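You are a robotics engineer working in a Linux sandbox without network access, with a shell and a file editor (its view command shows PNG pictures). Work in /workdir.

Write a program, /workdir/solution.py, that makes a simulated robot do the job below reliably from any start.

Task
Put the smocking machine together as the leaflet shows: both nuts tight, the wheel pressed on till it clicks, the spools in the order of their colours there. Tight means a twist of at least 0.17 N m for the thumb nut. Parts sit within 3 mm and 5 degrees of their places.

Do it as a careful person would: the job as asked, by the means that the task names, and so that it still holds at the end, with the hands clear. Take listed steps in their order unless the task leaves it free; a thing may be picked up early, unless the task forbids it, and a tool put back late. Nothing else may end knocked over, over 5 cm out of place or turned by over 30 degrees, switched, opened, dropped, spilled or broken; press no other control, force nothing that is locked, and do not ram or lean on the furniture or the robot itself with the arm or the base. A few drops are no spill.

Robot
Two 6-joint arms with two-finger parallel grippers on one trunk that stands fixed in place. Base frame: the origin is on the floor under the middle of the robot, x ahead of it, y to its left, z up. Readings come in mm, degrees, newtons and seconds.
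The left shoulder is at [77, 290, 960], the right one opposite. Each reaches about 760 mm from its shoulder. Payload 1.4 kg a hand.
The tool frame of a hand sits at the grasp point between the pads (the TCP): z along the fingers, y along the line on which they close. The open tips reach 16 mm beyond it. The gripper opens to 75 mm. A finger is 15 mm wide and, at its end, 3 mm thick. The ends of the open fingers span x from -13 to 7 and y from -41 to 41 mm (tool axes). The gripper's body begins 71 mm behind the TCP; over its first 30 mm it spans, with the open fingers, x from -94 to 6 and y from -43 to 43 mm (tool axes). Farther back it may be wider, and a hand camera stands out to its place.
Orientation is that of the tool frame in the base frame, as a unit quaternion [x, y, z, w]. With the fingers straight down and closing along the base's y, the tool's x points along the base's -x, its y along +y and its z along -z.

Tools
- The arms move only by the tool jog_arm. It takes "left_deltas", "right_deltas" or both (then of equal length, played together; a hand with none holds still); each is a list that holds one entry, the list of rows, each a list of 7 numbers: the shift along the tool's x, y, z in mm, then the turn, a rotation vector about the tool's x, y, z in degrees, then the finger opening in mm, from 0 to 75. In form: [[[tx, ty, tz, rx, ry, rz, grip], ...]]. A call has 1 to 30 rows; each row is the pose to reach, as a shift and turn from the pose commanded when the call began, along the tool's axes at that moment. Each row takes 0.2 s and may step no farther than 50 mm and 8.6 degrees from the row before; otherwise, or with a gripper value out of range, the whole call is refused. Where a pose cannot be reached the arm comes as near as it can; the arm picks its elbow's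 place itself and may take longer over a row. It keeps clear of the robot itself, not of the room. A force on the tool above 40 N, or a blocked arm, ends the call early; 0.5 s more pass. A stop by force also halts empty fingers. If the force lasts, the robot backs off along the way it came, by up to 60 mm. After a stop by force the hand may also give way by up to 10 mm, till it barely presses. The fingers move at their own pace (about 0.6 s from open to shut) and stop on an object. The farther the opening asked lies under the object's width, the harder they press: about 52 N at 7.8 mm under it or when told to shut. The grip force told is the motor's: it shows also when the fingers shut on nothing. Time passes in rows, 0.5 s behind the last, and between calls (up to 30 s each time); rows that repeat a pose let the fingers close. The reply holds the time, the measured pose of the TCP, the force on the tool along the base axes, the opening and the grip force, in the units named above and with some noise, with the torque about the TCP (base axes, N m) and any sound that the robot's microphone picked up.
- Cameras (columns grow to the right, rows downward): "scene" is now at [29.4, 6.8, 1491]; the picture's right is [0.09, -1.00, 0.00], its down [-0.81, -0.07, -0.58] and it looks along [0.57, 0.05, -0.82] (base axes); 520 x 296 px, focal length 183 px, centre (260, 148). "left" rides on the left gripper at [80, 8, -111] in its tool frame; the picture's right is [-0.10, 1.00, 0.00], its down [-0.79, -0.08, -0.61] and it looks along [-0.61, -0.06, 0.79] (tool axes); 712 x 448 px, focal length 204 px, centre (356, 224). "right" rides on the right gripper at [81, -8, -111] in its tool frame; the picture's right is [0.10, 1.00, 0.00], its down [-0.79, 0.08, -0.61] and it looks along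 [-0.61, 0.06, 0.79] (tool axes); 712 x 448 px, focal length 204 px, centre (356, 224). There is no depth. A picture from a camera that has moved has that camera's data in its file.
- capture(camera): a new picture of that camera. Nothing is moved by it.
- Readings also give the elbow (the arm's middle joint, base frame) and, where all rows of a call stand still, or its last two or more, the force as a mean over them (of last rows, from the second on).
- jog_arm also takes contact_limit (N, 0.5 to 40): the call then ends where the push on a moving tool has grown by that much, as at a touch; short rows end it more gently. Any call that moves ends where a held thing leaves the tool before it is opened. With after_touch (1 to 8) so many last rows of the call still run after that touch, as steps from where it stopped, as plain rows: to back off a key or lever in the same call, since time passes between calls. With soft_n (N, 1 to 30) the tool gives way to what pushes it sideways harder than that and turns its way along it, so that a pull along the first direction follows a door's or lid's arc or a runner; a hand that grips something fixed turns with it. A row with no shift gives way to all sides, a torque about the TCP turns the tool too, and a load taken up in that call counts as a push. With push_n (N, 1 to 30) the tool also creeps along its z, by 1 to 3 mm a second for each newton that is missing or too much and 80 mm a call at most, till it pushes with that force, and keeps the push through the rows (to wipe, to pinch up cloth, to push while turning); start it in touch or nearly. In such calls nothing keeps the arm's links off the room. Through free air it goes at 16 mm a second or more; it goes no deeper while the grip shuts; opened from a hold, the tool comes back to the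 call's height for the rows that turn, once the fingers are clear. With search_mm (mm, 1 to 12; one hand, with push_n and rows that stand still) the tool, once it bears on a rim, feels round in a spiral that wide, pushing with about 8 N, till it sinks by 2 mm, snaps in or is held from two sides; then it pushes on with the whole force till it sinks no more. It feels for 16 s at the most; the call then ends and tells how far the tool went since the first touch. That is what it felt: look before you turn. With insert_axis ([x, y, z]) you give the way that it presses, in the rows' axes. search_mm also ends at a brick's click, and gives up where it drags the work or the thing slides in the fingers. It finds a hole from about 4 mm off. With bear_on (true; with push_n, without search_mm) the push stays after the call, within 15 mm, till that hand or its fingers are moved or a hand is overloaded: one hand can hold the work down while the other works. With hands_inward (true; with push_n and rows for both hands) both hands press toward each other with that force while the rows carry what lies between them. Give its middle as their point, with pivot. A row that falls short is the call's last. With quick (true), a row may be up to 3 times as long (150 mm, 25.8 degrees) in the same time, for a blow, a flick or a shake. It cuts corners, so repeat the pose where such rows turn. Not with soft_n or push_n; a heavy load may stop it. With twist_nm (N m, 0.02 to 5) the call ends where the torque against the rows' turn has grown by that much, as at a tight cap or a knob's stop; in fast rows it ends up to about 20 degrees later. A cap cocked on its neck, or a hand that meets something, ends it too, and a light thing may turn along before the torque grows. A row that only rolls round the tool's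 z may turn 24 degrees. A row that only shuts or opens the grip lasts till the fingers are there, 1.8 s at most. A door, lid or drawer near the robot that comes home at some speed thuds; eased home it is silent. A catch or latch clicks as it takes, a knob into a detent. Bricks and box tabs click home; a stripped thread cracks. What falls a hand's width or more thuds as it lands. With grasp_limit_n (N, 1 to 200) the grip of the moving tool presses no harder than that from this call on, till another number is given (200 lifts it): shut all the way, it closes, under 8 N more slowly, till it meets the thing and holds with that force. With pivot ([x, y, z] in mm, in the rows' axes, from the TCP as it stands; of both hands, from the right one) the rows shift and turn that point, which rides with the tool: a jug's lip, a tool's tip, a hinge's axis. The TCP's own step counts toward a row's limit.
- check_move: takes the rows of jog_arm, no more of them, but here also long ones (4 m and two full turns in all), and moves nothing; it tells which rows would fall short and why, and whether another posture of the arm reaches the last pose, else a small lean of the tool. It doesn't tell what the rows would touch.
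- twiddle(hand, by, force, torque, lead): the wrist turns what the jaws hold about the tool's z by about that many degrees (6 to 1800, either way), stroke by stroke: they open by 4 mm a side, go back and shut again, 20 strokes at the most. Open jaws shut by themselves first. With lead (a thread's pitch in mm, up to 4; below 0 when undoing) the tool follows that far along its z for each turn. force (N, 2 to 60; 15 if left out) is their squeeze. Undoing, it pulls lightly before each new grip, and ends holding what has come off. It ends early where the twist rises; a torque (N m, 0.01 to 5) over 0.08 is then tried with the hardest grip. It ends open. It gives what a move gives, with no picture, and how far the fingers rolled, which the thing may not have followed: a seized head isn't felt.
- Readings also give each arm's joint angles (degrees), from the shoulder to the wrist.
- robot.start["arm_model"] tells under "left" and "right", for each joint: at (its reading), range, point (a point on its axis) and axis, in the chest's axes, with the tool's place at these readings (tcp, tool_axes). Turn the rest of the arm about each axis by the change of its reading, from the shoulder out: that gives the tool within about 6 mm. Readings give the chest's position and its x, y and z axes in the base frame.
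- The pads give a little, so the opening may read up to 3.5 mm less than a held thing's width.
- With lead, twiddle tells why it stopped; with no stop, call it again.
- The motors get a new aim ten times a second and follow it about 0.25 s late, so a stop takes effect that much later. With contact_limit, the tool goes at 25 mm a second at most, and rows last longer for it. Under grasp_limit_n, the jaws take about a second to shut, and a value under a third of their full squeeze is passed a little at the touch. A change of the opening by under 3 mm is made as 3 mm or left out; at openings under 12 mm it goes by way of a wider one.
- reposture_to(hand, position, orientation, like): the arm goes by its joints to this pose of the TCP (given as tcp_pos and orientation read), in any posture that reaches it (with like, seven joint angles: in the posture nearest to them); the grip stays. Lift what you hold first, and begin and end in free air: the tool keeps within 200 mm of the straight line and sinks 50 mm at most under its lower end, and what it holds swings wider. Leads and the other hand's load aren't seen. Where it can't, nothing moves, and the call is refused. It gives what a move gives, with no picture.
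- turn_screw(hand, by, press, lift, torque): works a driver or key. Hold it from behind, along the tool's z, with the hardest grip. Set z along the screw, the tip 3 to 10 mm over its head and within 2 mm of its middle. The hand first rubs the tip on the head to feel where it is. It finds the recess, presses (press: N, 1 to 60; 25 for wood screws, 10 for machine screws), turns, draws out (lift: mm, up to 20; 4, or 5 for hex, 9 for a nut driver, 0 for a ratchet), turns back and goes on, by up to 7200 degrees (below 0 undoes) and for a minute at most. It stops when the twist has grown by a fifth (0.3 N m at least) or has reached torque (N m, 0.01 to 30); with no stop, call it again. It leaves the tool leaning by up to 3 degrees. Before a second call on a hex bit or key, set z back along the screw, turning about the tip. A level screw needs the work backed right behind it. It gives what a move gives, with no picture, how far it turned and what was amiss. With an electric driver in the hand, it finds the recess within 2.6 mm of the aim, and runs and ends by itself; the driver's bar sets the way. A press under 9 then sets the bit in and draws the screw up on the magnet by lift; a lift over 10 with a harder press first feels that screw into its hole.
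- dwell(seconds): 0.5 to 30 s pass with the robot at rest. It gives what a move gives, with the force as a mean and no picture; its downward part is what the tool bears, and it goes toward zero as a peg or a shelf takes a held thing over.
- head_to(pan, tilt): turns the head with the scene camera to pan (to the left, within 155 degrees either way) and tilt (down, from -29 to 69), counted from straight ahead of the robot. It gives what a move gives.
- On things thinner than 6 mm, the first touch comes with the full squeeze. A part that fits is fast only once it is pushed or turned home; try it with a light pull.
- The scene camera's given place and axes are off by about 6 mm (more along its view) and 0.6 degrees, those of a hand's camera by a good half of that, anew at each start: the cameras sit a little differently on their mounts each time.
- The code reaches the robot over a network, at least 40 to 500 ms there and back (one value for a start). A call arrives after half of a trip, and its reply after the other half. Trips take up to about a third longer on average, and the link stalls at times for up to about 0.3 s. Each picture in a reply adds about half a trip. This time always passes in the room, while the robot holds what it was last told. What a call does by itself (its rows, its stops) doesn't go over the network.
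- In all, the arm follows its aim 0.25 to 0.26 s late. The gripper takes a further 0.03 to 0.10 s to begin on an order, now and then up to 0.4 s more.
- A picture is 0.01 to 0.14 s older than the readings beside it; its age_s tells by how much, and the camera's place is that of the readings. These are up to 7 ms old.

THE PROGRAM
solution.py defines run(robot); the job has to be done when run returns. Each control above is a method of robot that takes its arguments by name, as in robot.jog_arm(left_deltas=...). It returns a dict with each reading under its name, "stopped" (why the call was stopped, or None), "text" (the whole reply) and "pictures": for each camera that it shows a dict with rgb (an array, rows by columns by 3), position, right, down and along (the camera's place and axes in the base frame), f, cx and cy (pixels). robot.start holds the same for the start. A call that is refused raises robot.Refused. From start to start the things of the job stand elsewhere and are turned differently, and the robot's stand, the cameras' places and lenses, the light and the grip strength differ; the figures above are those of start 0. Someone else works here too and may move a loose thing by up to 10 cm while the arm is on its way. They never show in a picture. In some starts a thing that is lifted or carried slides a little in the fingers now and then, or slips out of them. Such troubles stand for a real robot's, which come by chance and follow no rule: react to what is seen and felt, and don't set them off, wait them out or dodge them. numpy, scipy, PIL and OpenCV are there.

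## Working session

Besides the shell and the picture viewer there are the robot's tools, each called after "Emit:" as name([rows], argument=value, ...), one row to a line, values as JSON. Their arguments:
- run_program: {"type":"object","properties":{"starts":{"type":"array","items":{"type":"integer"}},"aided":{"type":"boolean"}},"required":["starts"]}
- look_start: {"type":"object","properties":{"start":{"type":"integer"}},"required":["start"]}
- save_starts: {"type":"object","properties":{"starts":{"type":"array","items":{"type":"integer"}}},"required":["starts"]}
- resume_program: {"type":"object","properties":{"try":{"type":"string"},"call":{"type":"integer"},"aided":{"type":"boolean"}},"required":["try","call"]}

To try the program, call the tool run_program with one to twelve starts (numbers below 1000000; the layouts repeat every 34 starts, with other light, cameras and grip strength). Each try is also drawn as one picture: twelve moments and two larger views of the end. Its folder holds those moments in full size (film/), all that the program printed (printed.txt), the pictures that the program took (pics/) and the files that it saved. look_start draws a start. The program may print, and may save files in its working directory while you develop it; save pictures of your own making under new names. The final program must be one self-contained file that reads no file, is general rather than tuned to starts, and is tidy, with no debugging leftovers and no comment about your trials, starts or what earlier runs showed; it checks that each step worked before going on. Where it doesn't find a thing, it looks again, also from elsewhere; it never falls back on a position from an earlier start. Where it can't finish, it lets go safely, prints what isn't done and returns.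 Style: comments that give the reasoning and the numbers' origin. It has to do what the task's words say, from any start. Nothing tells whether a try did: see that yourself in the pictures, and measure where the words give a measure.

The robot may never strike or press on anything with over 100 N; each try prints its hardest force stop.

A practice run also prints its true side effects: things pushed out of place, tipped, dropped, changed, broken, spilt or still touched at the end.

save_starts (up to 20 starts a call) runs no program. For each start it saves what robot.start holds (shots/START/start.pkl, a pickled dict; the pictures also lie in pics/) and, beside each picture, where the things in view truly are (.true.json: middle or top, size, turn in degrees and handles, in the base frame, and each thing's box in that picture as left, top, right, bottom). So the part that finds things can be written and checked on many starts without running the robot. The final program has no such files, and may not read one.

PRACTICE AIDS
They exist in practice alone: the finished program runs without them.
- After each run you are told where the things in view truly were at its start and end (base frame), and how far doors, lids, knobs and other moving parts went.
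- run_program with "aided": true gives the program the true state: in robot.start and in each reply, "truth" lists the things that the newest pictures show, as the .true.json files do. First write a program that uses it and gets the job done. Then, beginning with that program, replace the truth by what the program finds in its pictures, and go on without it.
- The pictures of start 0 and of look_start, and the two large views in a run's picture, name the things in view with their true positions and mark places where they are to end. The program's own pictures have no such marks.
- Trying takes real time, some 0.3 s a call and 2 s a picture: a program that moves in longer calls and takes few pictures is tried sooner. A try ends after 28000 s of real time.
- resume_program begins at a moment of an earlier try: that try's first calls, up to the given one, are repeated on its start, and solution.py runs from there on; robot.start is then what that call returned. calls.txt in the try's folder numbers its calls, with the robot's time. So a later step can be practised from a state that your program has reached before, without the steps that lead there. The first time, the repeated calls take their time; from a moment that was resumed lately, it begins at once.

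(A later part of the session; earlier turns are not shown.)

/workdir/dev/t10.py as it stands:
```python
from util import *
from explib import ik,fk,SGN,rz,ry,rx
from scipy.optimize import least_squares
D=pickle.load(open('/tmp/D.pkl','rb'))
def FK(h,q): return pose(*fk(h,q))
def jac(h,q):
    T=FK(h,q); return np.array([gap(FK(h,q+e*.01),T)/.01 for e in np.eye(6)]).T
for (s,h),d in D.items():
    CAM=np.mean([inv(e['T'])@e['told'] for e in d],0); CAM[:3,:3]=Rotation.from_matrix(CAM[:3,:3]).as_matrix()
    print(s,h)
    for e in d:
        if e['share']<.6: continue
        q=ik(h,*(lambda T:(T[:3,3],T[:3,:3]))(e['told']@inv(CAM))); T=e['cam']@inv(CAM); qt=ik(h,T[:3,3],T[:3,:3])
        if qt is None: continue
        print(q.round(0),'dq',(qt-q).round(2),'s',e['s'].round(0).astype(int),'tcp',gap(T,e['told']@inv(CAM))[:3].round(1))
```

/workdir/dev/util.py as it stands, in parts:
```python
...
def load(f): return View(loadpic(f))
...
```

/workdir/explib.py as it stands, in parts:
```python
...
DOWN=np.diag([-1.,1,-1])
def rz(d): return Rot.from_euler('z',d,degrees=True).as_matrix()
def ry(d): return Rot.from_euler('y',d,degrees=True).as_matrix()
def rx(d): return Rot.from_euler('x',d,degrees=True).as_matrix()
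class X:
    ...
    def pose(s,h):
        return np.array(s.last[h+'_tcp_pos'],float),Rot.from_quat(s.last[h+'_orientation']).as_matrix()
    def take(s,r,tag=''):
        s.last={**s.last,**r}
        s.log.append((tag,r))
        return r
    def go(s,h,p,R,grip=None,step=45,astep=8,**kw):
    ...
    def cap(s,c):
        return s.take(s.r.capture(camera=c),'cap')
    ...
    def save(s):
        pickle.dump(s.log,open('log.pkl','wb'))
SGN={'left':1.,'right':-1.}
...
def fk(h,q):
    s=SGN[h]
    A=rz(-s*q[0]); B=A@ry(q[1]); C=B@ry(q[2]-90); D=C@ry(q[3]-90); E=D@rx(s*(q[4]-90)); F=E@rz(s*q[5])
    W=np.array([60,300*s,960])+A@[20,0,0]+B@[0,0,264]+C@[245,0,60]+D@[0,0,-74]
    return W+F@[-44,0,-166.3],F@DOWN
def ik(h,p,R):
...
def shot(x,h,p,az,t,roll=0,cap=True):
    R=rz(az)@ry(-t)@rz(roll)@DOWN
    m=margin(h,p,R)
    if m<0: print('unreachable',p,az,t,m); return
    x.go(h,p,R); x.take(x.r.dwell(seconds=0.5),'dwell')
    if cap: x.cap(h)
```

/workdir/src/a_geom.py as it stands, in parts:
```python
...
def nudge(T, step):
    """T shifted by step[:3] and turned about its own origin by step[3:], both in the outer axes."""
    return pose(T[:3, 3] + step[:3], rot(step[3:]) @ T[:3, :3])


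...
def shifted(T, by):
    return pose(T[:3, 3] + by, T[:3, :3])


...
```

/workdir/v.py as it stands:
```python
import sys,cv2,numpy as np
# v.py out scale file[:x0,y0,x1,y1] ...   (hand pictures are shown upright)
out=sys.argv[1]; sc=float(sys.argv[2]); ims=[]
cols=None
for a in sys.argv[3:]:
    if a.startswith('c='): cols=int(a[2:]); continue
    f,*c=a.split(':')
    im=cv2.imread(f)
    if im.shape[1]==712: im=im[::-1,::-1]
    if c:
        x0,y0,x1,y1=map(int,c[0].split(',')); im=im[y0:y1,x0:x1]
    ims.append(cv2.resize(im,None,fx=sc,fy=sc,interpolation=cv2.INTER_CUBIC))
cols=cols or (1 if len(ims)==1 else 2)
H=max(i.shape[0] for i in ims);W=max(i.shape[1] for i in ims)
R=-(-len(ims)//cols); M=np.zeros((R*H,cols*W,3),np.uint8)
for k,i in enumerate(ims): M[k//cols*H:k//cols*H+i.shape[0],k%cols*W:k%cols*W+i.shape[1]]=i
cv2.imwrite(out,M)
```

View /workdir/start0/pics/000_scene.png

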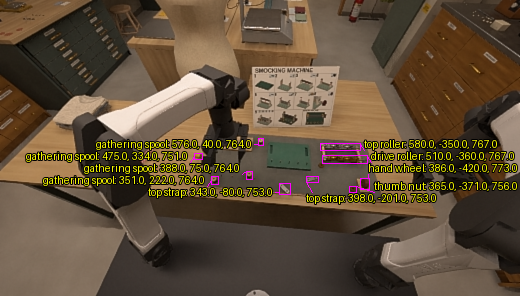

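```bash
cd /workdir; ls runs/005_start0/pics | grep png | head -50; ls runs/006_start5/pics | grep png; ls runs/007_start7/pics | grep png; python dev/t10.py 2>&1 | head -100
```

```text
000_left.png
000_right.png
000_scene.png
005_right.png
008_right.png
012_right.png
015_right.png
019_right.png
022_right.png
026_right.png
030_right.png
000_left.png
000_right.png
000_scene.png
003_left.png
007_right.png
008_scene.png
011_right.png
015_right.png
019_right.png
023_right.png
027_right.png
030_right.png
034_right.png
038_right.png
042_right.png
045_right.png
049_right.png
053_right.png
057_right.png
060_right.png
064_right.png
068_right.png
071_right.png
077_left.png
081_left.png
085_left.png
089_left.png
092_left.png
096_left.png
100_left.png
103_left.png
107_left.png
110_left.png
000_left.png
000_right.png
000_scene.png
011_left.png
015_left.png
018_left.png
022_left.png
026_left.png
029_right.png
033_right.png
037_right.png
040_right.png
044_right.png
050_right.png
059_right.png
071_right.png
081_right.png
094_right.png
104_right.png
116_right.png
121_right.png
126_right.png
131_right.png
135_right.png
140_right.png
145_right.png
148_right.png
151_right.png
155_right.png
158_right.png
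162_right.png
165_right.png
169_right.png
172_right.png
173_right.png
174_right.png
178_left.png
179_right.png
185_left.png
188_left.png
191_left.png
195_left.png
198_left.png
201_left.png
205_left.png
7 left
[-17.  43.  82.  51.  89. -18.] dq [ 0.13 -5.6   7.43 -5.76  0.78 -3.  ] s [ 0  1 -1 -1 -1  1] tcp [-6.2  1.7  8.3]
[-17.  43.  83.  50.  89. -18.] dq [ 0.13 -5.55  7.41 -5.76  0.72 -2.98] s [ 1  1  0 -1 -1  0] tcp [-6.2  1.5  8. ]
[-17.  43.  83.  50.  89. -18.] dq [ 0.22 -5.53  7.38 -5.74  0.78 -3.  ] s [ 0  1  0 -1 -1  1] tcp [-6.   1.1  8. ]
[-17.  43.  82.  50.  89. -18.] dq [ 0.12 -5.59  7.51 -5.84  0.71 -2.97] s [ 1  1 -1 -1 -1  0] tcp [-6.3  1.6  8. ]
[-17.  43.  82.  50.  89. -18.] dq [ 0.18 -5.6   7.53 -5.85  0.69 -2.99] s [ 1  1 -1 -1 -1  1] tcp [-6.2  1.1  7.9]
[40. 49. 59. 71. 90. 99.] dq [ 2.96 -2.58  3.54 -4.41  2.53 -0.48] s [ 1  1 -1  1  0  1] tcp [ -8.9 -15.7   3.8]
[33. 55. 51. 74. 90. 13.] dq [ 2.32 -5.64  9.08 -7.03  1.72 -1.09] s [-1  1 -1  1  1 -1] tcp [-8.7 -8.9  3. ]
[31. 38. 83. 29. 95. 10.] dq [ 2.37 -4.08  6.45 -5.66  2.29 -1.79] s [-1 -1  1 -1  1 -1] tcp [-11.3  -7.9   6.5]
[19. 48. 59. 59. 95. 18.] dq [ 1.87 -6.04  9.37 -7.03  1.95 -1.64] s [-1  1 -1  1  1  1] tcp [-8.3 -6.6  7. ]
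[ 38.  44.  71.  58.  84. -41.] dq [ 1.68 -3.86  5.64 -5.07  1.85 -1.73] s [ 1 -1  1 -1 -1 -1] tcp [-4.  -5.5  5.1]
[ 41.  43.  76.  43.  83. -18.] dq [ 1.81 -3.69  6.02 -5.52  2.07 -1.82] s [ 1 -1  1 -1 -1  1] tcp [-6.5 -4.6  3.6]
[ 26.  32. 100.  39.  94.  25.] dq [ 2.53 -4.    5.   -4.51  1.92 -1.09] s [-1 -1  1 -1  1  1] tcp [-7.8 -7.5  5.4]
[ 20.  31. 107.  33.  89.  -9.] dq [ 1.65 -4.31  5.27 -4.57  1.68 -1.7 ] s [-1 -1  1 -1 -1 -1] tcp [-5.3 -2.4  6.5]
7 right
[-18.  13.  97.  70.  90. -17.] dq [ 1.34  3.23 -2.85  2.65  0.11  0.26] s [-1 -1  1 -1  1 -1] tcp [ 3.7  5.8 -2.8]
[-18.  13.  97.  70.  90. -17.] dq [ 1.23  3.2  -2.87  2.66  0.05  0.25] s [ 0  0  0 -1  1 -1] tcp [ 3.6  5.4 -2.6]
[-18.  13.  97.  70.  90. -17.] dq [ 1.34  3.11 -2.79  2.59  0.15  0.22] s [-1  0  0 -1  1 -1] tcp [ 3.7  5.6 -2.5]
[-18.  13.  97.  70.  90. -17.] dq [ 1.2   3.22 -2.81  2.61  0.07  0.24] s [ 0  0  0 -1  1 -1] tcp [ 3.5  5.2 -2.9]
[-18.  13.  97.  70.  90. -18.] dq [ 1.44  3.14 -2.7   2.61  0.16  0.28] s [-1  0  0 -1  0 -1] tcp [ 3.4  6.3 -2.9]
[25. 30. 96. 39. 91.  4.] dq [-0.06  4.09 -5.43  4.62  0.88 -1.54] s [ 1  1  1 -1  1  1] tcp [ 5.5 -2.1 -5.1]
[24. 32. 93. 40. 91.  4.] dq [ 0.    4.16 -5.64  4.79  0.94 -1.44] s [-1  1 -1  0  1  1] tcp [ 5.2 -1.9 -5.4]
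[25. 30. 97. 39. 91.  4.] dq [-0.34  4.19 -5.25  4.47  0.88 -1.55] s [ 1 -1  1 -1  1  1] tcp [ 5.8 -4.1 -6.3]
[26. 31. 94. 39. 91.  5.] dq [-0.47  4.15 -5.46  4.59  0.85 -1.66] s [ 1  1 -1  0  1  1] tcp [ 6.7 -4.7 -5.9]
[24. 30. 96. 39. 91.  4.] dq [-0.02  4.23 -5.36  4.53  0.96 -1.44] s [-1 -1  1  0  1 -1] tcp [ 5.1 -2.1 -6.4]
[25. 30. 94. 41. 91.  4.] dq [-0.32  4.28 -5.39  4.53  0.94 -1.5 ] s [ 1 -1 -1  1  1 -1] tcp [ 6.  -4.1 -6.6]
[25. 30. 96. 39. 91.  4.] dq [-0.33  4.08 -5.38  4.58  0.91 -1.57] s [ 1  1  1 -1  1 -1] tcp [ 6.1 -4.  -5.4]
[25. 30. 95. 39. 91.  4.] dq [-0.36  4.1  -5.35  4.55  0.85 -1.55] s [ 1  1 -1  1  1 -1] tcp [ 6.1 -4.  -5.7]
[25. 31. 95. 40. 92.  5.] dq [-0.17  4.22 -5.35  4.53  1.03 -1.47] s [-1 -1  1 -1 -1  0] tcp [ 5.4 -3.3 -6.4]
[25. 31. 95. 40. 91.  4.] dq [-0.4   4.24 -5.38  4.57  0.86 -1.55] s [ 1 -1  1 -1  1  0] tcp [ 5.9 -4.5 -6.4]
[25. 30. 95. 39. 91.  4.] dq [-0.07  4.12 -5.44  4.59  1.05 -1.54] s [-1  1 -1  1 -1  0] tcp [ 5.7 -2.6 -5.5]
[25. 30. 95. 39. 91.  4.] dq [-0.17  4.13 -5.43  4.59  0.86 -1.56] s [-1  1 -1  1  1  1] tcp [ 5.7 -2.7 -5.6]
[25. 30. 95. 40. 92.  5.] dq [-0.13  4.13 -5.37  4.55  1.04 -1.49] s [-1  1  0  1 -1 -1] tcp [ 5.6 -3.  -5.7]
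[26. 46. 67. 66. 90. 25.] dq [-0.56  4.85 -7.27  5.25  1.16 -1.59] s [ 1  1 -1  1 -1  1] tcp [ 7.5 -6.  -4.3]
[ 28.  39.  86.  12. 103.  14.] dq [-0.62  4.32 -6.61  5.65  0.44 -1.98] s [ 1  1 -1 -1  1 -1] tcp [  8.9  -5.2 -10.6]
[ 17.  27.  98.  48.  84. -42.] dq [ 0.64  3.8  -4.52  4.04  1.32 -0.69] s [-1 -1  1  1 -1 -1] tcp [ 2.6  0.7 -4.8]
[  8.  31.  96.  49.  71. -81.] dq [ 1.14  3.56 -4.85  4.42  1.47 -0.24] s [-1  1 -1  1 -1 -1] tcp [ 1.9  3.8 -4. ]
[33. 44. 71. 64. 90. 63.] dq [-0.88  4.09 -5.68  4.24  1.27 -1.96] s [ 1  1 -1  1  1  1] tcp [ 8.1 -8.  -6.4]
[  4.  -1. 138.  19.  71. -36.] dq [ 1.39  4.22 -3.38  2.21  1.5   0.01] s [-1 -1  1 -1 -1 -1] tcp [ 4.1  3.1 -7.2]
[  4.  12. 110.  55.  60. -84.] dq [ 1.32  2.86 -2.92  2.45  1.46  0.34] s [ 0  1 -1  1 -1 -1] tcp [ 1.4  3.4 -4.1]
[  4.  12. 110.  55.  60. -84.] dq [ 1.34  2.87 -2.94  2.46  1.47  0.36] s [ 0  1 -1  1 -1 -1] tcp [ 1.3  3.5 -4. ]
[  4.  12. 110.  55.  60. -84.] dq [ 1.34  2.9  -2.96  2.46  1.48  0.35] s [ 0  1 -1  1 -1 -1] tcp [ 1.4  3.5 -4.1]
[  4.  12. 110.  55.  60. -84.] dq [ 1.35  2.93 -3.    2.49  1.47  0.36] s [ 0  1 -1  1 -1 -1] tcp [ 1.5  3.6 -4.1]
5 left
[-18.  13.  97.  70.  90. -17.] dq [ 0.3  -2.84  4.26 -5.2  -0.76 -5.48] s [0 0 0 0 0 0] tcp [ 3.6  1.4 -6.1]
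[ 7. 28. 91. 61. 90.  7.] dq [ 1.1  -1.95  3.77 -5.59 -0.58 -4.87] s [ 1  1 -1 -1 -1  1] tcp [ 4.6 -5.3 -6. ]
[ 6. 47. 60. 63. 90.  6.] dq [ 0.92 -2.45  4.96 -6.02 -0.54 -5.13] s [-1  1 -1  1  0 -1] tcp [ 5.4 -5.8 -2.5]
[-10.  37.  79.  46.  87.  -9.] dq [ 0.39 -2.13  4.03 -5.31 -0.28 -5.41] s [-1 -1  1 -1 -1 -1] tcp [5.3 1.  0.2]
[ 19.  38.  76.  65.  90. -61.] dq [ 1.95 -3.13  6.08 -6.65 -0.77 -4.01] s [ 1  1 -1  1  1 -1] tcp [ -0.1 -15.9  -5.1]
[ 17.  32.  85.  54.  73. -61.] dq [ 2.29 -3.    5.24 -6.49  0.01 -3.66] s [-1 -1  1 -1 -1 -1] tcp [  0.5 -16.7  -0.5]
[-12.  34.  89.  57.  71. -92.] dq [ 0.79 -4.41  7.48 -7.18 -0.67 -4.89] s [-1  1  1  1 -1 -1] tcp [ 0.6 -7.9 -0.7]
[-15.  34.  95.  51.  89. -15.] dq [ 0.6  -2.27  4.6  -6.04 -0.87 -5.48] s [-1  1  1 -1  1  1] tcp [ 4.2 -1.2 -5.8]
[-20.  43.  90.  39.  87. -19.] dq [ 0.2  -2.03  4.33 -5.78 -0.48 -5.58] s [-1  1 -1 -1 -1 -1] tcp [ 3.9  2.6 -2.3]
[-27.  22. 127.   9.  80. -25.] dq [ 0.29 -1.99  3.34 -5.04 -0.35 -5.43] s [-1 -1  1 -1 -1 -1] tcp [3.5 2.8 3.3]
[  2.  11. 132.  37.  89.   1.] dq [ 1.63 -1.59  2.9  -5.18 -0.78 -4.41] s [ 1 -1  1  1  1  1] tcp [ 5.2 -5.5 -5.6]
5 right
[-17.  12.  98.  70.  90. -17.] dq [-0.63 -0.44  0.1  -1.22 -1.12 -2.8 ] s [-1 -1  1 -1  1 -1] tcp [ 4.4 -3.4  0.5]
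[35. 48. 66. 66. 90. 14.] dq [ 0.21 -0.04  0.07 -1.1   0.13 -2.26] s [ 1  1 -1 -1 -1  1] tcp [ 3.5  1.8 -0.7]
[36. 60. 50. 60. 92. 15.] dq [-0.18  0.19 -0.34 -0.58  0.05 -2.52] s [ 1  1 -1 -1  1  1] tcp [ 4.7 -1.1 -0.1]
[ 43.  53.  64.  62.  90. -37.] dq [ 0.41 -0.04  0.71 -1.54  0.36 -1.7 ] s [ 1 -1  1  1 -1 -1] tcp [ 2.1  3.4 -3. ]
[15. 35. 95. 51. 91. 14.] dq [-0.21 -0.43  0.32 -1.16 -0.1  -2.52] s [-1 -1  1 -1  0  1] tcp [ 4.2 -1.9  0.7]
[12. 52. 65. 62. 91. 12.] dq [-0.17 -0.45  0.36 -1.35 -0.23 -2.5 ] s [-1  1 -1  1  0 -1] tcp [ 4.9 -1.5  1.1]
[-3. 49. 72. 60. 91. -3.] dq [-0.33 -0.18  0.04 -1.09 -0.63 -2.49] s [-1 -1  1 -1  0 -1] tcp [ 4.7 -2.8  0.2]
[ -2.  30. 107.  43.  81. -82.] dq [ 0.37 -1.51  1.62 -1.64 -0.75 -1.95] s [ 1 -1  1 -1 -1 -1] tcp [1.9 4.3 2.8]
[-13.  30. 106.  45.  61. -93.] dq [ 0.08 -1.89  1.79 -1.7  -1.03 -2.12] s [-1  1 -1  1 -1 -1] tcp [2.6 3.1 5.6]
[-14.  38.  89.  53.  89. -14.] dq [-0.16 -0.61  0.32 -1.31 -1.14 -2.61] s [-1  1 -1  1  1  1] tcp [ 5.4 -1.   1.7]
[-17.  19. 126.  26.  87. -17.] dq [-0.28 -0.74  0.28 -0.93 -1.07 -2.54] s [-1 -1  1 -1 -1 -1] tcp [ 4.4 -1.6  2.5]
[-20.   8. 132.  31.  87. -19.] dq [-0.3  -0.69  0.12 -0.85 -1.12 -2.58] s [-1 -1  1  1 -1 -1] tcp [ 4.8 -1.7  2.4]
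[ -5. -14. 152.  39.  81. -74.] dq [ 0.45 -2.25  0.72 -0.33 -0.79 -1.65] s [ 1 -1  1  1 -1 -1] tcp [3.3 3.1 2.9]
[  8. -21. 158.  29.  82. -31.] dq [ 0.38 -1.61  0.17 -0.32 -0.44 -1.78] s [ 1  1  1 -1  1 -1] tcp [4.6 1.8 3.3]
[ 21.  -5. 138.  23.  82. -19.] dq [ 0.47 -1.31  0.27 -0.4   0.12 -2.03] s [ 1  1 -1 -1  0  1] tcp [2.3 1.4 4.9]
[ 42.   2. 133.  20.  91.   1.] dq [ 0.64 -0.6   0.08 -0.41  0.38 -2.32] s [ 1  1 -1 -1  1  1] tcp [1.3 2.  3.1]
```

```bash
cd /workdir; export OMP_NUM_THREADS=1; cat > dev/t11.py <<'EOF'
from util import *
from explib import ik,fk,SGN,rz,ry,rx,DOWN
from scipy.optimize import least_squares
D=pickle.load(open('/tmp/D.pkl','rb'))
def FK(h,q): return pose(*fk(h,q))
def frames(h,q,dl=np.zeros(6)):
    s=SGN[h]
    A=rz(-s*q[0]); B=A@ry(q[1]); C=B@ry(q[2]-90); Dd=C@ry(q[3]-90); E=Dd@rx(s*(q[4]-90)); F=E@rz(s*q[5])
    p1=np.array([60,300*s,960])+A@[20,0,0]; p2=p1+B@[0,0,264]; p3=p2+C@[245,0,60]; W=p3+Dd@[0,0,-74]; t=W+F@[-44,0,-166.3]
    return A,B,C,Dd,E,F,p1,p2,p3,W,t
def grav(h,q):
    A,B,C,Dd,E,F,p1,p2,p3,W,t=frames(h,q)
    ms=[(1.0,(p1+p2)/2,1),(1.0,(p2+p3)/2,2),(.5,(p3+W)/2,3),(1.0,W+F@[-20,0,-70],5)]
    ax=[None,(A@Y,p1),(A@Y,p2),(A@Y,p3),(SGN[h]*Dd@X,W),(SGN[h]*E@Z,W)]
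    tau=np.zeros(6)
    for j in range(1,6):
        for m,c,k in ms:
            if k>=j: tau[j]+=ax[j][0]@np.cross(c-ax[j][1],[0,0,-m*9.81])/1000
    return tau
def run(groups,verbose=False):
  out=[]
  for (s,h),d in D.items():
    CAM=np.mean([inv(e['T'])@e['told'] for e in d],0); CAM[:3,:3]=Rotation.from_matrix(CAM[:3,:3]).as_matrix()
    d=[e for e in d if e['share']>.6]
    for e in d: e['qq']=ik(h,*(lambda T:(T[:3,3],T[:3,:3]))(e['told']@inv(CAM))); e['g']=grav(h,e['qq'])
    sig=dict(dq=np.ones(6)*5,tool=np.r_[[20]*3,[5]*3],base=np.r_[[20]*3,[5]*3],baset=np.ones(3)*20,baser=np.ones(3)*5,sag=np.ones(6)*.5,back=np.ones(6)*.2,gain=np.ones(6)*.05,ln=np.ones(3)*10,wrot=np.ones(3)*5,toolr=np.ones(3)*5,cam=np.r_[[2]*3,[.4]*3],sin=np.ones(12)*2)
    def model(x,e):
        g={};i=0
        for k in groups: g[k]=x[i:i+len(sig[k])]*sig[k]; i+=len(sig[k])
        q=e['qq']+g.get('dq',0)+g.get('sag',0)*e['g']+g.get('back',0)*e['s']+g.get('gain',0)*(e['qq']-[0,30,90,50,90,0])
        if 'sin' in g: q=q+g['sin'][:6]*np.sin(np.radians(q))+g['sin'][6:]*np.cos(np.radians(q))
        T=FK(h,q)
        if 'ln' in g:
            A,B,C,Dd,*_=frames(h,q); T=shifted(T,B@Z*g['ln'][0]+C@X*g['ln'][1]+Dd@Z*g['ln'][2])
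        if 'tool' in g: T=T@nudge(np.eye(4),g['tool'])
        if 'toolr' in g: T=T@nudge(np.eye(4),np.r_[0,0,0,g['toolr']])
        if 'wrot' in g: T=nudge(T,np.r_[0,0,0,g['wrot']])
        if 'base' in g: S=pose((60,300*SGN[h],960)); T=S@nudge(np.eye(4),g['base'])@inv(S)@T
        if 'baset' in g: T=shifted(T,g['baset'])
        T=T@CAM
        if 'cam' in g: T=T@nudge(np.eye(4),g['cam'])
        return T,g
    def res(x): return np.r_[np.concatenate([gap(model(x,e)[0],e['cam'])/[.5,.5,.5,.15,.15,.15] for e in d]),x]
    n=sum(len(sig[k]) for k in groups)
    r=least_squares(res,np.zeros(n))
    E=np.array([gap(model(r.x,e)[0],e['cam']) for e in d])
    out.append('%.2f/%.2f'%(np.sqrt((E[:,:3]**2).mean()),np.sqrt((E[:,3:]**2).mean())))
    if verbose:
        print(s,h,{k:v.round(2).tolist() for k,v in model(r.x,d[0])[1].items()})
        if verbose>1: print(E)
  print(groups,out)
if __name__=='__main__':
  for g in (['dq','cam'],['dq','cam','baset'],['dq','cam','base'],['dq','tool'],['dq','cam','sag'],['dq','cam','gain'],['dq','cam','ln'],['toolr','cam','baset'],['wrot','cam','baset'],['dq','cam','toolr'],['dq','cam','wrot'],['dq','tool','base'],['dq','tool','base','sag','back']): run(g)
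  run(['dq','cam','baset'],1)
  run(['dq','tool','base','sag','back'],1)
EOF
python dev/t11.py
```

```text
['dq', 'cam'] ['3.08/0.32', '2.29/0.27', '3.09/0.22', '1.27/0.32']
['dq', 'cam', 'baset'] ['0.81/0.28', '0.63/0.24', '0.43/0.14', '0.66/0.32']
['dq', 'cam', 'base'] ['0.39/0.08', '0.53/0.12', '0.43/0.14', '0.43/0.12']
['dq', 'tool'] ['3.07/0.32', '2.29/0.27', '3.08/0.22', '1.27/0.32']
['dq', 'cam', 'sag'] ['2.91/0.32', '2.12/0.22', '2.82/0.24', '1.04/0.30']
['dq', 'cam', 'gain'] ['1.27/0.41', '1.38/0.38', '1.22/0.36', '0.86/0.31']
['dq', 'cam', 'ln'] ['2.90/0.30', '2.18/0.26', '2.76/0.18', '0.96/0.31']
['toolr', 'cam', 'baset'] ['2.16/1.10', '1.76/1.12', '1.96/1.08', '0.85/0.52']
['wrot', 'cam', 'baset'] ['2.41/0.62', '1.83/0.60', '1.81/0.55', '0.90/0.25']
['dq', 'cam', 'toolr'] ['3.07/0.32', '2.29/0.27', '3.09/0.22', '1.28/0.32']
['dq', 'cam', 'wrot'] ['2.61/0.26', '1.80/0.33', '2.39/0.35', '0.89/0.13']
['dq', 'tool', 'base'] ['0.38/0.08', '0.53/0.12', '0.42/0.14', '0.43/0.12']
['dq', 'tool', 'base', 'sag', 'back'] ['0.31/0.08', '0.31/0.08', '0.35/0.08', '0.36/0.09']
7 left {'dq': [0.72, 0.28, 0.07, -3.36, 1.84, -2.58], 'cam': [-0.64, -1.69, -7.63, -0.78, -0.34, -0.19], 'baset': [-14.27, -3.23, 3.17]}
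7 right {'dq': [-0.4, 0.34, 0.24, 2.44, 1.22, -1.65], 'cam': [-0.69, 2.81, 2.84, 0.12, 0.33, 0.3], 'baset': [11.25, 7.11, -1.92]}
5 left {'dq': [-0.41, 0.05, 0.09, -3.78, -0.73, -6.08], 'cam': [-1.8, 2.36, 7.62, 0.01, -0.16, 0.14], 'baset': [-17.18, -5.48, 1.06]}
5 right {'dq': [-0.14, 0.03, 0.81, -1.93, -0.73, -2.47], 'cam': [-0.05, 2.68, 3.17, -0.14, -0.29, -0.26], 'baset': [-3.58, -1.5, 5.09]}
['dq', 'cam', 'baset'] ['0.81/0.28', '0.63/0.24', '0.43/0.14', '0.66/0.32']
7 left {'dq': [0.3, 0.45, -0.32, -3.47, 1.03, -1.31], 'tool': [5.3, 0.29, -4.43, 0.3, -0.28, 1.3], 'base': [-14.43, -3.3, 1.49, 0.4, -1.09, -0.3], 'sag': [-0.0, 0.02, 0.13, 0.09, 0.05, 0.01], 'back': [-0.03, -0.05, -0.05, -0.07, -0.09, -0.04]}
7 right {'dq': [0.0, 0.82, -0.28, 3.54, 0.82, -0.55], 'tool': [-2.56, 0.53, 3.0, -0.4, 0.29, -0.58], 'base': [12.69, 3.73, -5.99, -0.11, -1.32, 0.0], 'sag': [0.0, 0.03, -0.06, 0.6, 0.43, 0.01], 'back': [-0.14, -0.05, 0.02, 0.01, -0.09, -0.08]}
5 left {'dq': [-0.23, -0.15, 0.1, -3.69, -0.73, -3.17], 'tool': [-6.07, -0.93, 6.87, -0.01, -0.02, 3.22], 'base': [-17.27, -5.63, 3.11, -0.06, -0.18, 0.23], 'sag': [0.0, 0.05, -0.01, 0.29, -0.01, 0.01], 'back': [-0.02, -0.06, -0.02, -0.02, -0.18, -0.07]}
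5 right {'dq': [-0.08, 0.64, 0.51, -1.48, -0.83, -1.23], 'tool': [-4.42, -0.69, 0.17, 0.1, 0.0, -1.2], 'base': [-4.31, -1.48, 1.27, -0.1, -1.45, -0.08], 'sag': [-0.0, 0.05, -0.01, 0.41, -0.02, 0.0], 'back': [-0.01, -0.07, -0.01, -0.04, -0.04, -0.03]}
['dq', 'tool', 'base', 'sag', 'back'] ['0.31/0.08', '0.31/0.08', '0.35/0.08', '0.36/0.09']
```

```bash
cd /workdir; export OMP_NUM_THREADS=1; R=runs/007_start7/pics; python v.py /tmp/a.png 2 $R/029_right.png:156,124,556,448 $R/037_right.png:156,124,556,448 $R/044_right.png:156,124,556,448 $R/018_left.png:156,124,556,448; python v.py /tmp/b.png 2 $R/169_right.png $R/172_right.png $R/174_right.png $R/179_right.png:0,0,712,448 c=2; python - <<'EOF'
import cv2
a=cv2.imread('/tmp/b.png'); cv2.imwrite('/tmp/b.png',cv2.resize(a,None,fx=.6,fy=.6,interpolation=cv2.INTER_AREA))
EOF
```

```text
(no output)
```

View /tmp/a.png

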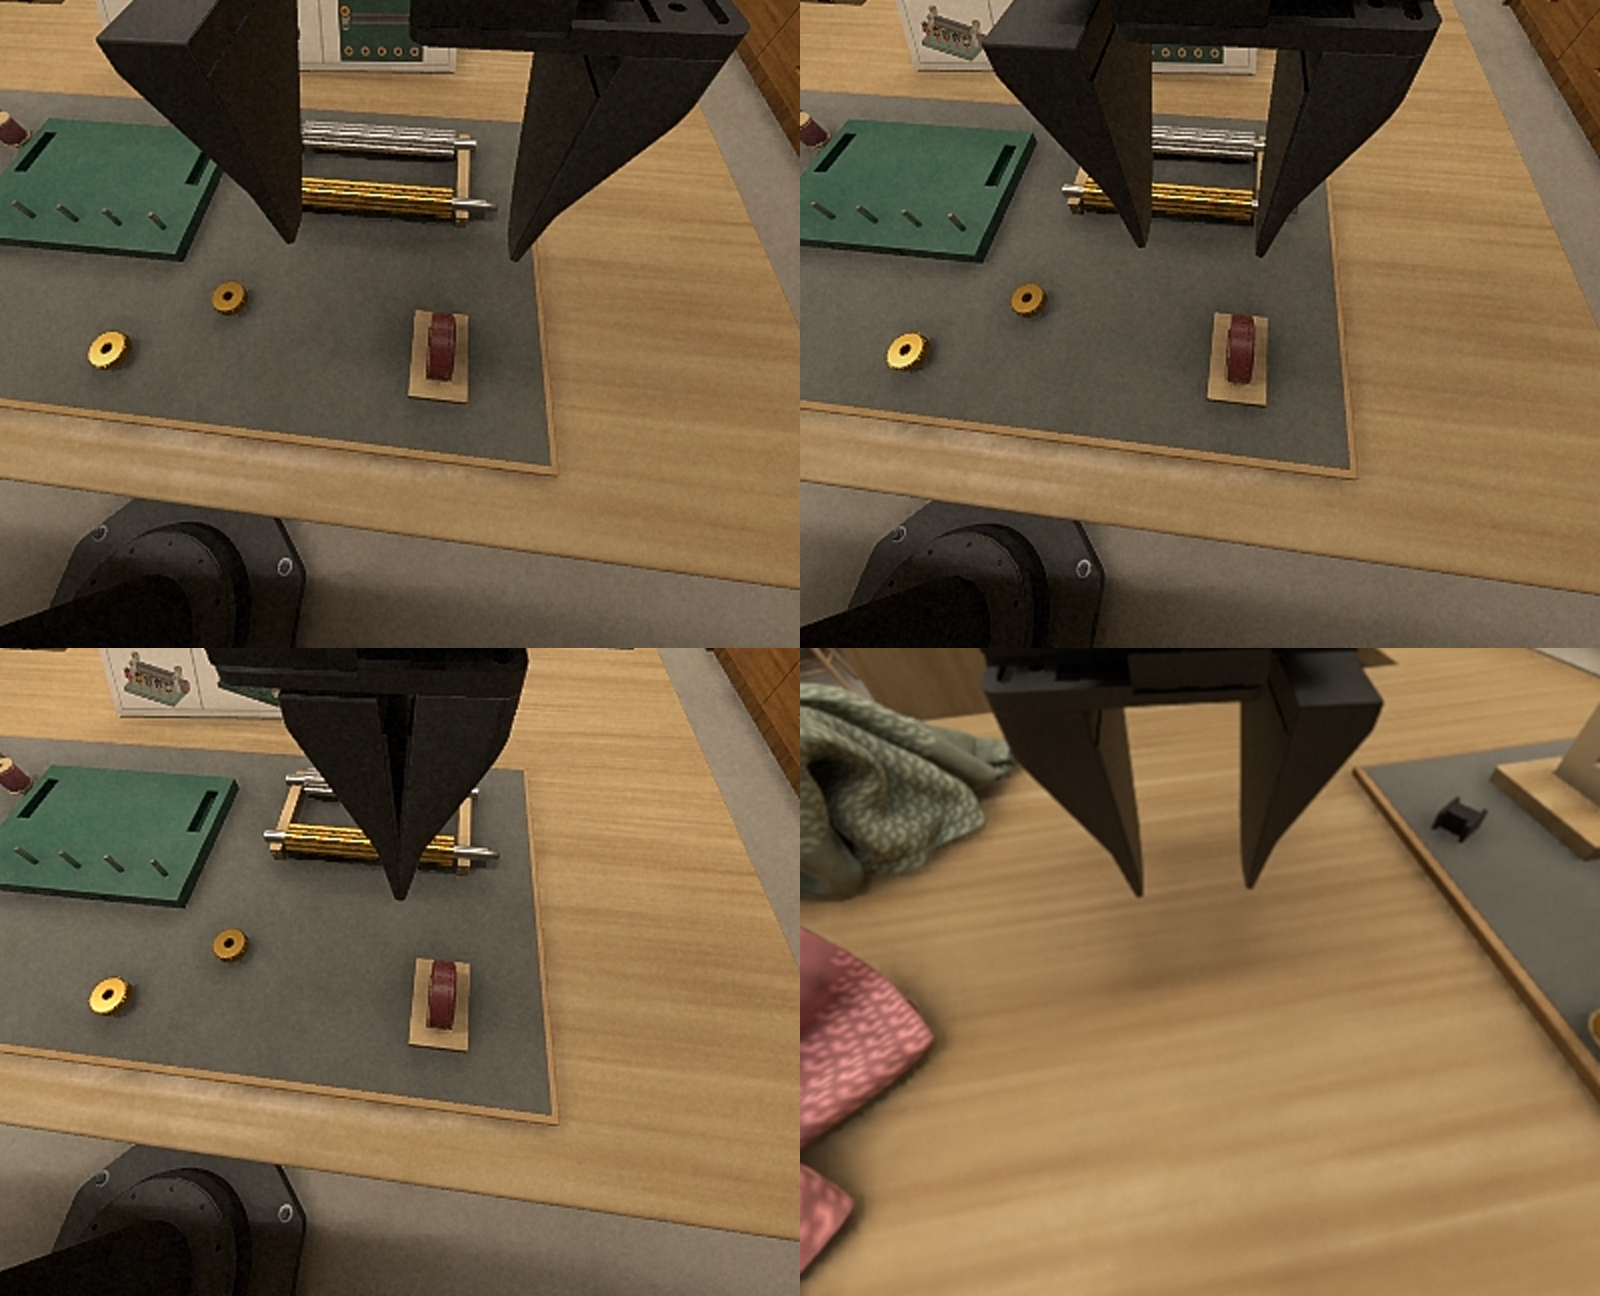

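View /tmp/b.png

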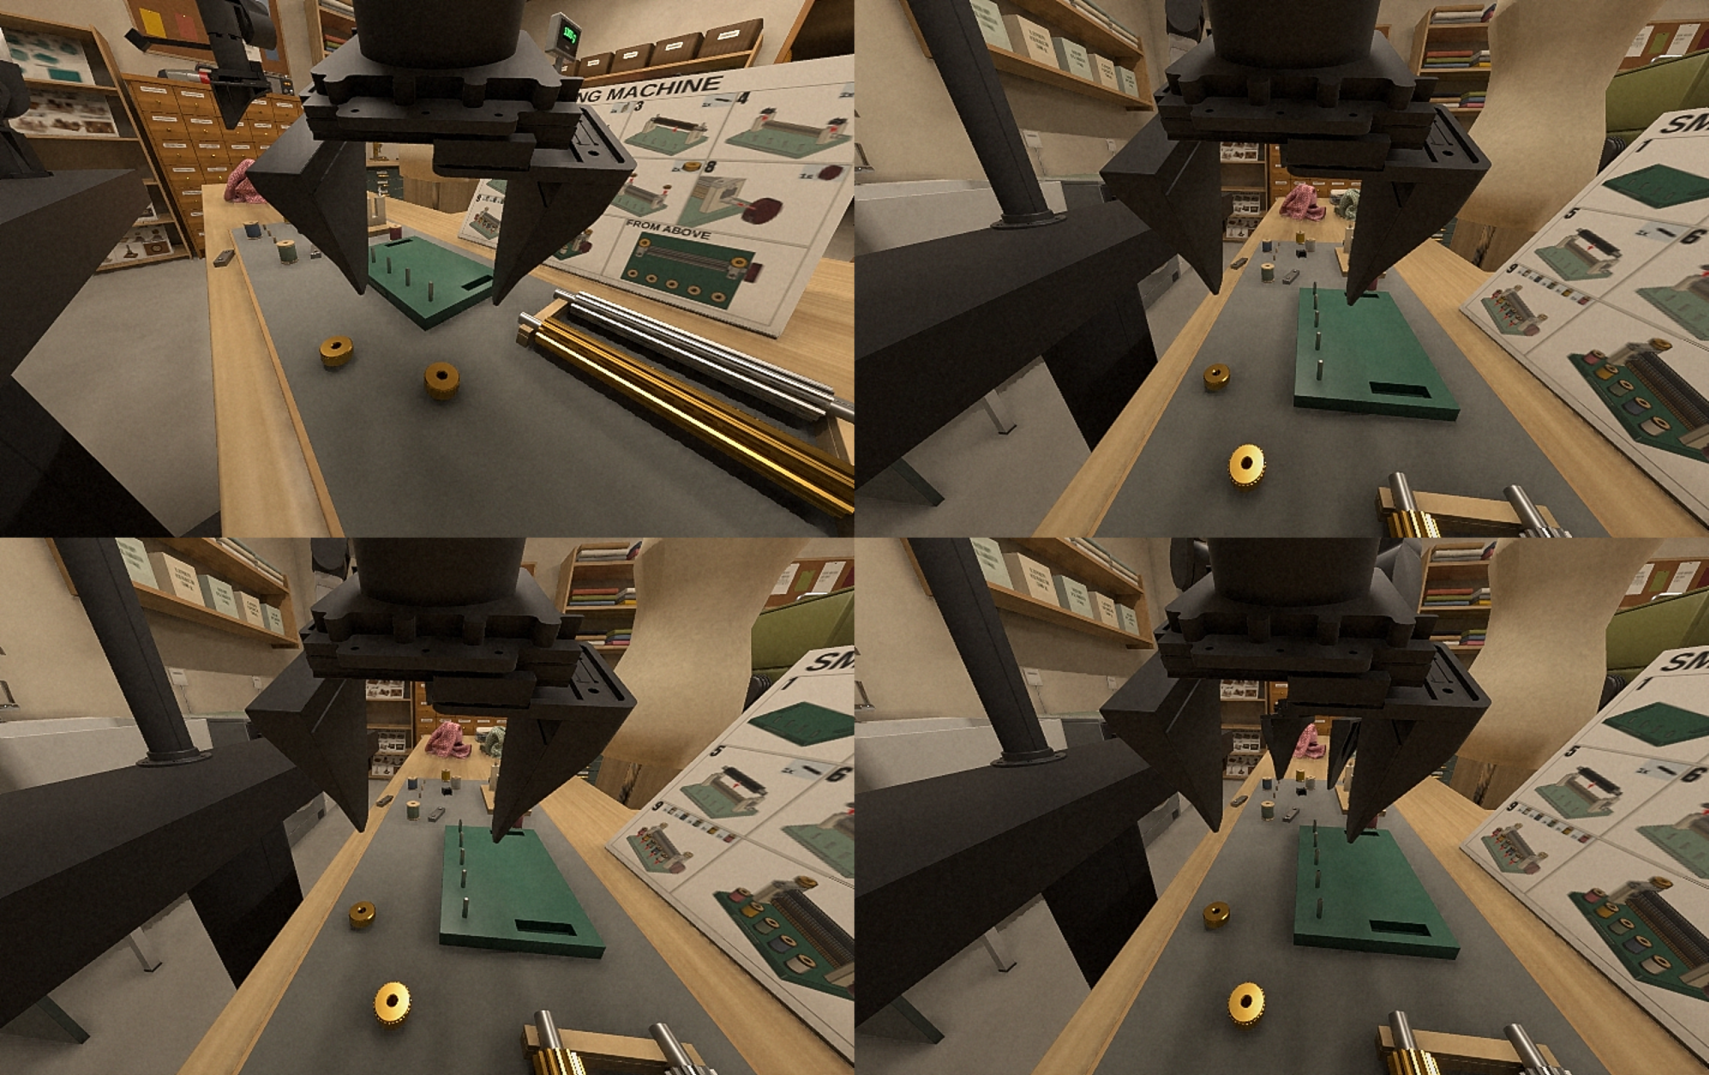

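```bash
cd /workdir; cat > solution.py <<'EOF'
import sys; sys.path.insert(0,'/workdir')
from explib import *
def run(robot):
    x=X(robot)
    S=lambda *a,**k: shot(x,*a,**k)
    S('left',[330,400,950],0,0,cap=False); S('right',[330,-400,950],0,0,cap=False)
    for h,p in (('left',[450,430,820]),('right',[520,-560,830])):
        S(h,p,0,5,cap=False)
        for w in (75,50,25,0):
            x.go(h,*x.cmd[h],grip=w); x.take(robot.dwell(seconds=0.6),'dwell'); x.cap(h)
        x.grip[h]=75
    S('right',[400,-300,930],0,20,cap=False)
    S('right',[490,-120,880],25,30,cap=False)
    S('left',[400,200,900],0,0,cap=False)
    for a,t,w in ((0,0,75),(0,0,20),(-30,0,75),(-60,0,75),(-90,0,75),(-90,0,20),(30,0,75),(60,0,75),(0,35,75),(0,-20,75)):
        x.grip['left']=w
        S('left',[400,10 if a>-50 else 40,850],a,t); x.cap('right')
    x.grip['left']=75
    S('left',[330,400,950],0,0,cap=False)
    for p,a,t in (([430,-100,860],0,0),([500,-100,860],0,30),([560,-60,870],10,45),([420,-200,860],60,10),([450,-230,840],90,20),([400,-30,860],-30,0),([350,-250,850],45,30),([480,-400,850],-30,10),([430,-330,830],0,-15)):
        S('right',p,a,t)
    S('right',[330,-400,950],0,0,cap=False)
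    for p,a,t in (([430,50,860],-20,0),([500,50,860],-20,30),([520,140,880],0,15),([420,30,860],-80,10),([420,-20,850],-60,20),([400,130,820],0,10),([400,180,800],-30,10),([430,150,860],50,20)):
        S('left',p,a,t)
    S('left',[330,400,950],0,0,cap=False)
    x.save()
EOF
```

```text
(no output)
```

Emit:
run_program(starts=[41], aided=true)

```text
start 41: the program ran to its end; ended at 134 s after 130 calls; force stops 0; side effects: none; picture: runs/008_start41/film.png
truly, at the start (base frame, mm): slotted cheek middle [510.0, 185.0, 793.0], turned -90.0 degrees; bearing block middle [389.0, 179.0, 756.0], turned -164.0 degrees; top strap middle [255.0, 134.0, 744.0], turned -17.0 degrees; slotted cheek middle [510.0, 115.0, 793.0], turned -90.0 degrees; bearing block middle [510.0, 270.0, 756.0], turned 30.0 degrees; top strap middle [373.0, 61.0, 753.0], turned -20.0 degrees; drive roller middle [460.0, -360.0, 767.0], turned 180.0 degrees; top roller middle [530.0, -350.0, 767.0], turned 180.0 degrees; gathering spool middle [510.0, 34.0, 764.0], turned 101.0 degrees; gathering spool middle [384.0, 280.0, 764.0], turned 41.0 degrees; gathering spool middle [330.0, 50.0, 764.0], turned -90.0 degrees; gathering spool middle [306.0, 203.0, 764.0], turned -90.0 degrees; gathering spool middle [410.0, 222.0, 764.0], turned -76.0 degrees; thumb nut middle [360.0, -255.0, 756.0], turned -135.0 degrees; thumb nut middle [313.0, -181.0, 756.0], turned -173.0 degrees; hand wheel middle [336.0, -420.0, 773.0], turned 180.0 degrees
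truly, at the end (base frame, mm): slotted cheek middle [510.0, 185.0, 793.0], turned -90.0 degrees; bearing block middle [389.0, 179.0, 756.0], turned -164.0 degrees; top strap middle [255.0, 134.0, 744.0], turned -17.0 degrees; slotted cheek middle [510.0, 115.0, 793.0], turned -90.0 degrees; bearing block middle [510.0, 270.0, 756.0], turned 30.0 degrees; top strap middle [373.0, 61.0, 753.0], turned -20.0 degrees; drive roller middle [460.0, -360.0, 767.0], turned 180.0 degrees; top roller middle [530.0, -350.0, 767.0], turned 180.0 degrees; gathering spool middle [510.0, 34.0, 764.0], turned 101.0 degrees; gathering spool middle [384.0, 280.0, 764.0], turned 41.0 degrees; gathering spool middle [330.0, 50.0, 764.0], turned -90.0 degrees; gathering spool middle [306.0, 203.0, 764.0], turned -90.0 degrees; gathering spool middle [410.0, 222.0, 764.0], turned -76.0 degrees; thumb nut middle [360.0, -255.0, 756.0], turned -135.0 degrees; thumb nut middle [313.0, -181.0, 756.0], turned -173.0 degrees; hand wheel middle [336.0, -420.0, 773.0], turned 180.0 degrees
.45  0.93 -0.35] F [6.8, 3.9, -0.8] J [26.8, 35.3, 0.0, 88.5, 29.7, 102.5, 24.4] pics []
right cmd [560. -60. 870.] err [-3.5 -1.3 -1.8] [ 0.04  0.93 -0.39] F [-6.6, -4.8, 1.6] J [28.4, 38.9, 0.0, 86.4, 12.1, 102.9, 13.8] pics []
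right cmd [ 420. -200.  860.] err [ 1.   0.9 -2. ] [-0.23 -0.31 -0.67] F [2.5, 2.2, -1.5] J [17.2, 27.0, 0.0, 98.2, 47.0, 83.6, -41.7] pics []
right cmd [ 450. -230.  840.] err [ 0.6 -2.3  1. ] [-0.62 -0.39 -0.56] F [-7.5, 0.2, 0.4] J [7.9, 31.2, 0.0, 95.7, 49.6, 70.9, -81.0] pics []
right cmd [400. -30. 860.] err [1.  1.4 1.5] [ 0.69 -0.07  0.82] F [-6.7, -5.1, -0.5] J [33.2, 44.3, 0.0, 70.3, 64.9, 89.5, 62.4] pics []
right cmd [ 350. -250.  850.] err [-2.4 -1.7 -2.8] [-0.38  0.69 -0.61] F [4.2, 0.6, -0.3] J [4.0, 0.1, 0.0, 138.0, 18.9, 71.5, -36.4] pics []
right cmd [ 480. -400.  850.] err [ 2.   0.6 -0.1] [ 0.15 -0.37  0.59] F [-7.7, 2.6, -0.1] J [-13.9, 40.2, 0.0, 79.0, 50.8, 92.4, 15.3] pics []
right cmd [ 430. -330.  830.] err [ 1.7 -1.   0.4] [-0.4  -0.64 -0.41] F [-8.5, 0.9, 0.3] J [-3.9, 53.1, 0.0, 65.8, 75.3, 91.2, -3.3] pics []
right cmd [ 330. -400.  950.] err [-0.7 -0.5 -0.9] [-0.34  0.46 -0.46] F [5.3, -1.6, 1.2] J [-17.7, 13.1, 0.0, 97.0, 70.1, 90.5, -17.1] pics []
left cmd [430.  50. 860.] err [ 3.9 13.2  2.9] [-0.91  0.16 24.24] F [-5.2, 2.8, 0.5] J [28.9, 51.1, 0.0, 57.8, 70.6, 89.3, 33.2] pics []
left cmd [500.  50. 860.] err [-5.6 43.7 -2.5] [-0.32  1.23 24.6 ] F [6.8, -4.0, -2.0] J [27.9, 36.0, 0.0, 86.8, 32.2, 104.6, 29.4] pics []
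left cmd [520. 140. 880.] err [-40.8  45.   -1.9] [ 0.1   0.08 23.99] F [-1.2, 1.1, -2.5] J [15.4, 35.4, 0.0, 80.5, 52.6, 99.5, 38.5] pics []
left cmd [420.  30. 860.] err [12.6 12.8  1.5] [-0.43 -0.19 25.12] F [-7.4, 5.1, -0.9] J [35.2, 44.2, 0.0, 69.6, 56.4, 86.5, -19.4] pics []
left cmd [420. -20. 850.] err [30.6 19.   2.1] [-0.37  0.77 23.8 ] F [0.5, -1.6, 3.1] J [37.4, 45.1, 0.0, 71.0, 44.2, 89.6, 1.4] pics []
left cmd [400. 130. 820.] err [-29.5  -4.9  -1. ] [-0.13  0.84 23.98] F [6.0, -3.0, -1.5] J [27.2, 27.8, 0.0, 106.9, 39.6, 97.1, 50.9] pics []
left cmd [400. 180. 800.] err [-49.8  -7.5  -1.8] [ 0.34  0.52 25.18] F [4.4, -2.1, -1.2] J [22.9, 23.6, 0.0, 119.3, 28.3, 93.1, 17.8] pics []
left cmd [430. 150. 860.] err [-39.5   4.5   0.2] [-0.77  0.38 24.01] F [-5.4, 3.1, 0.1] J [25.8, 25.4, 0.0, 100.1, 57.9, 108.8, 100.3] pics []
left cmd [330. 400. 950.] err [-132.6  -56.    -0.4] [ 0.46  0.12 25.07] F [-0.6, -0.4, -2.6] J [-19.1, -18.4, 0.0, 126.9, 71.6, 90.4, 5.9] pics []
```

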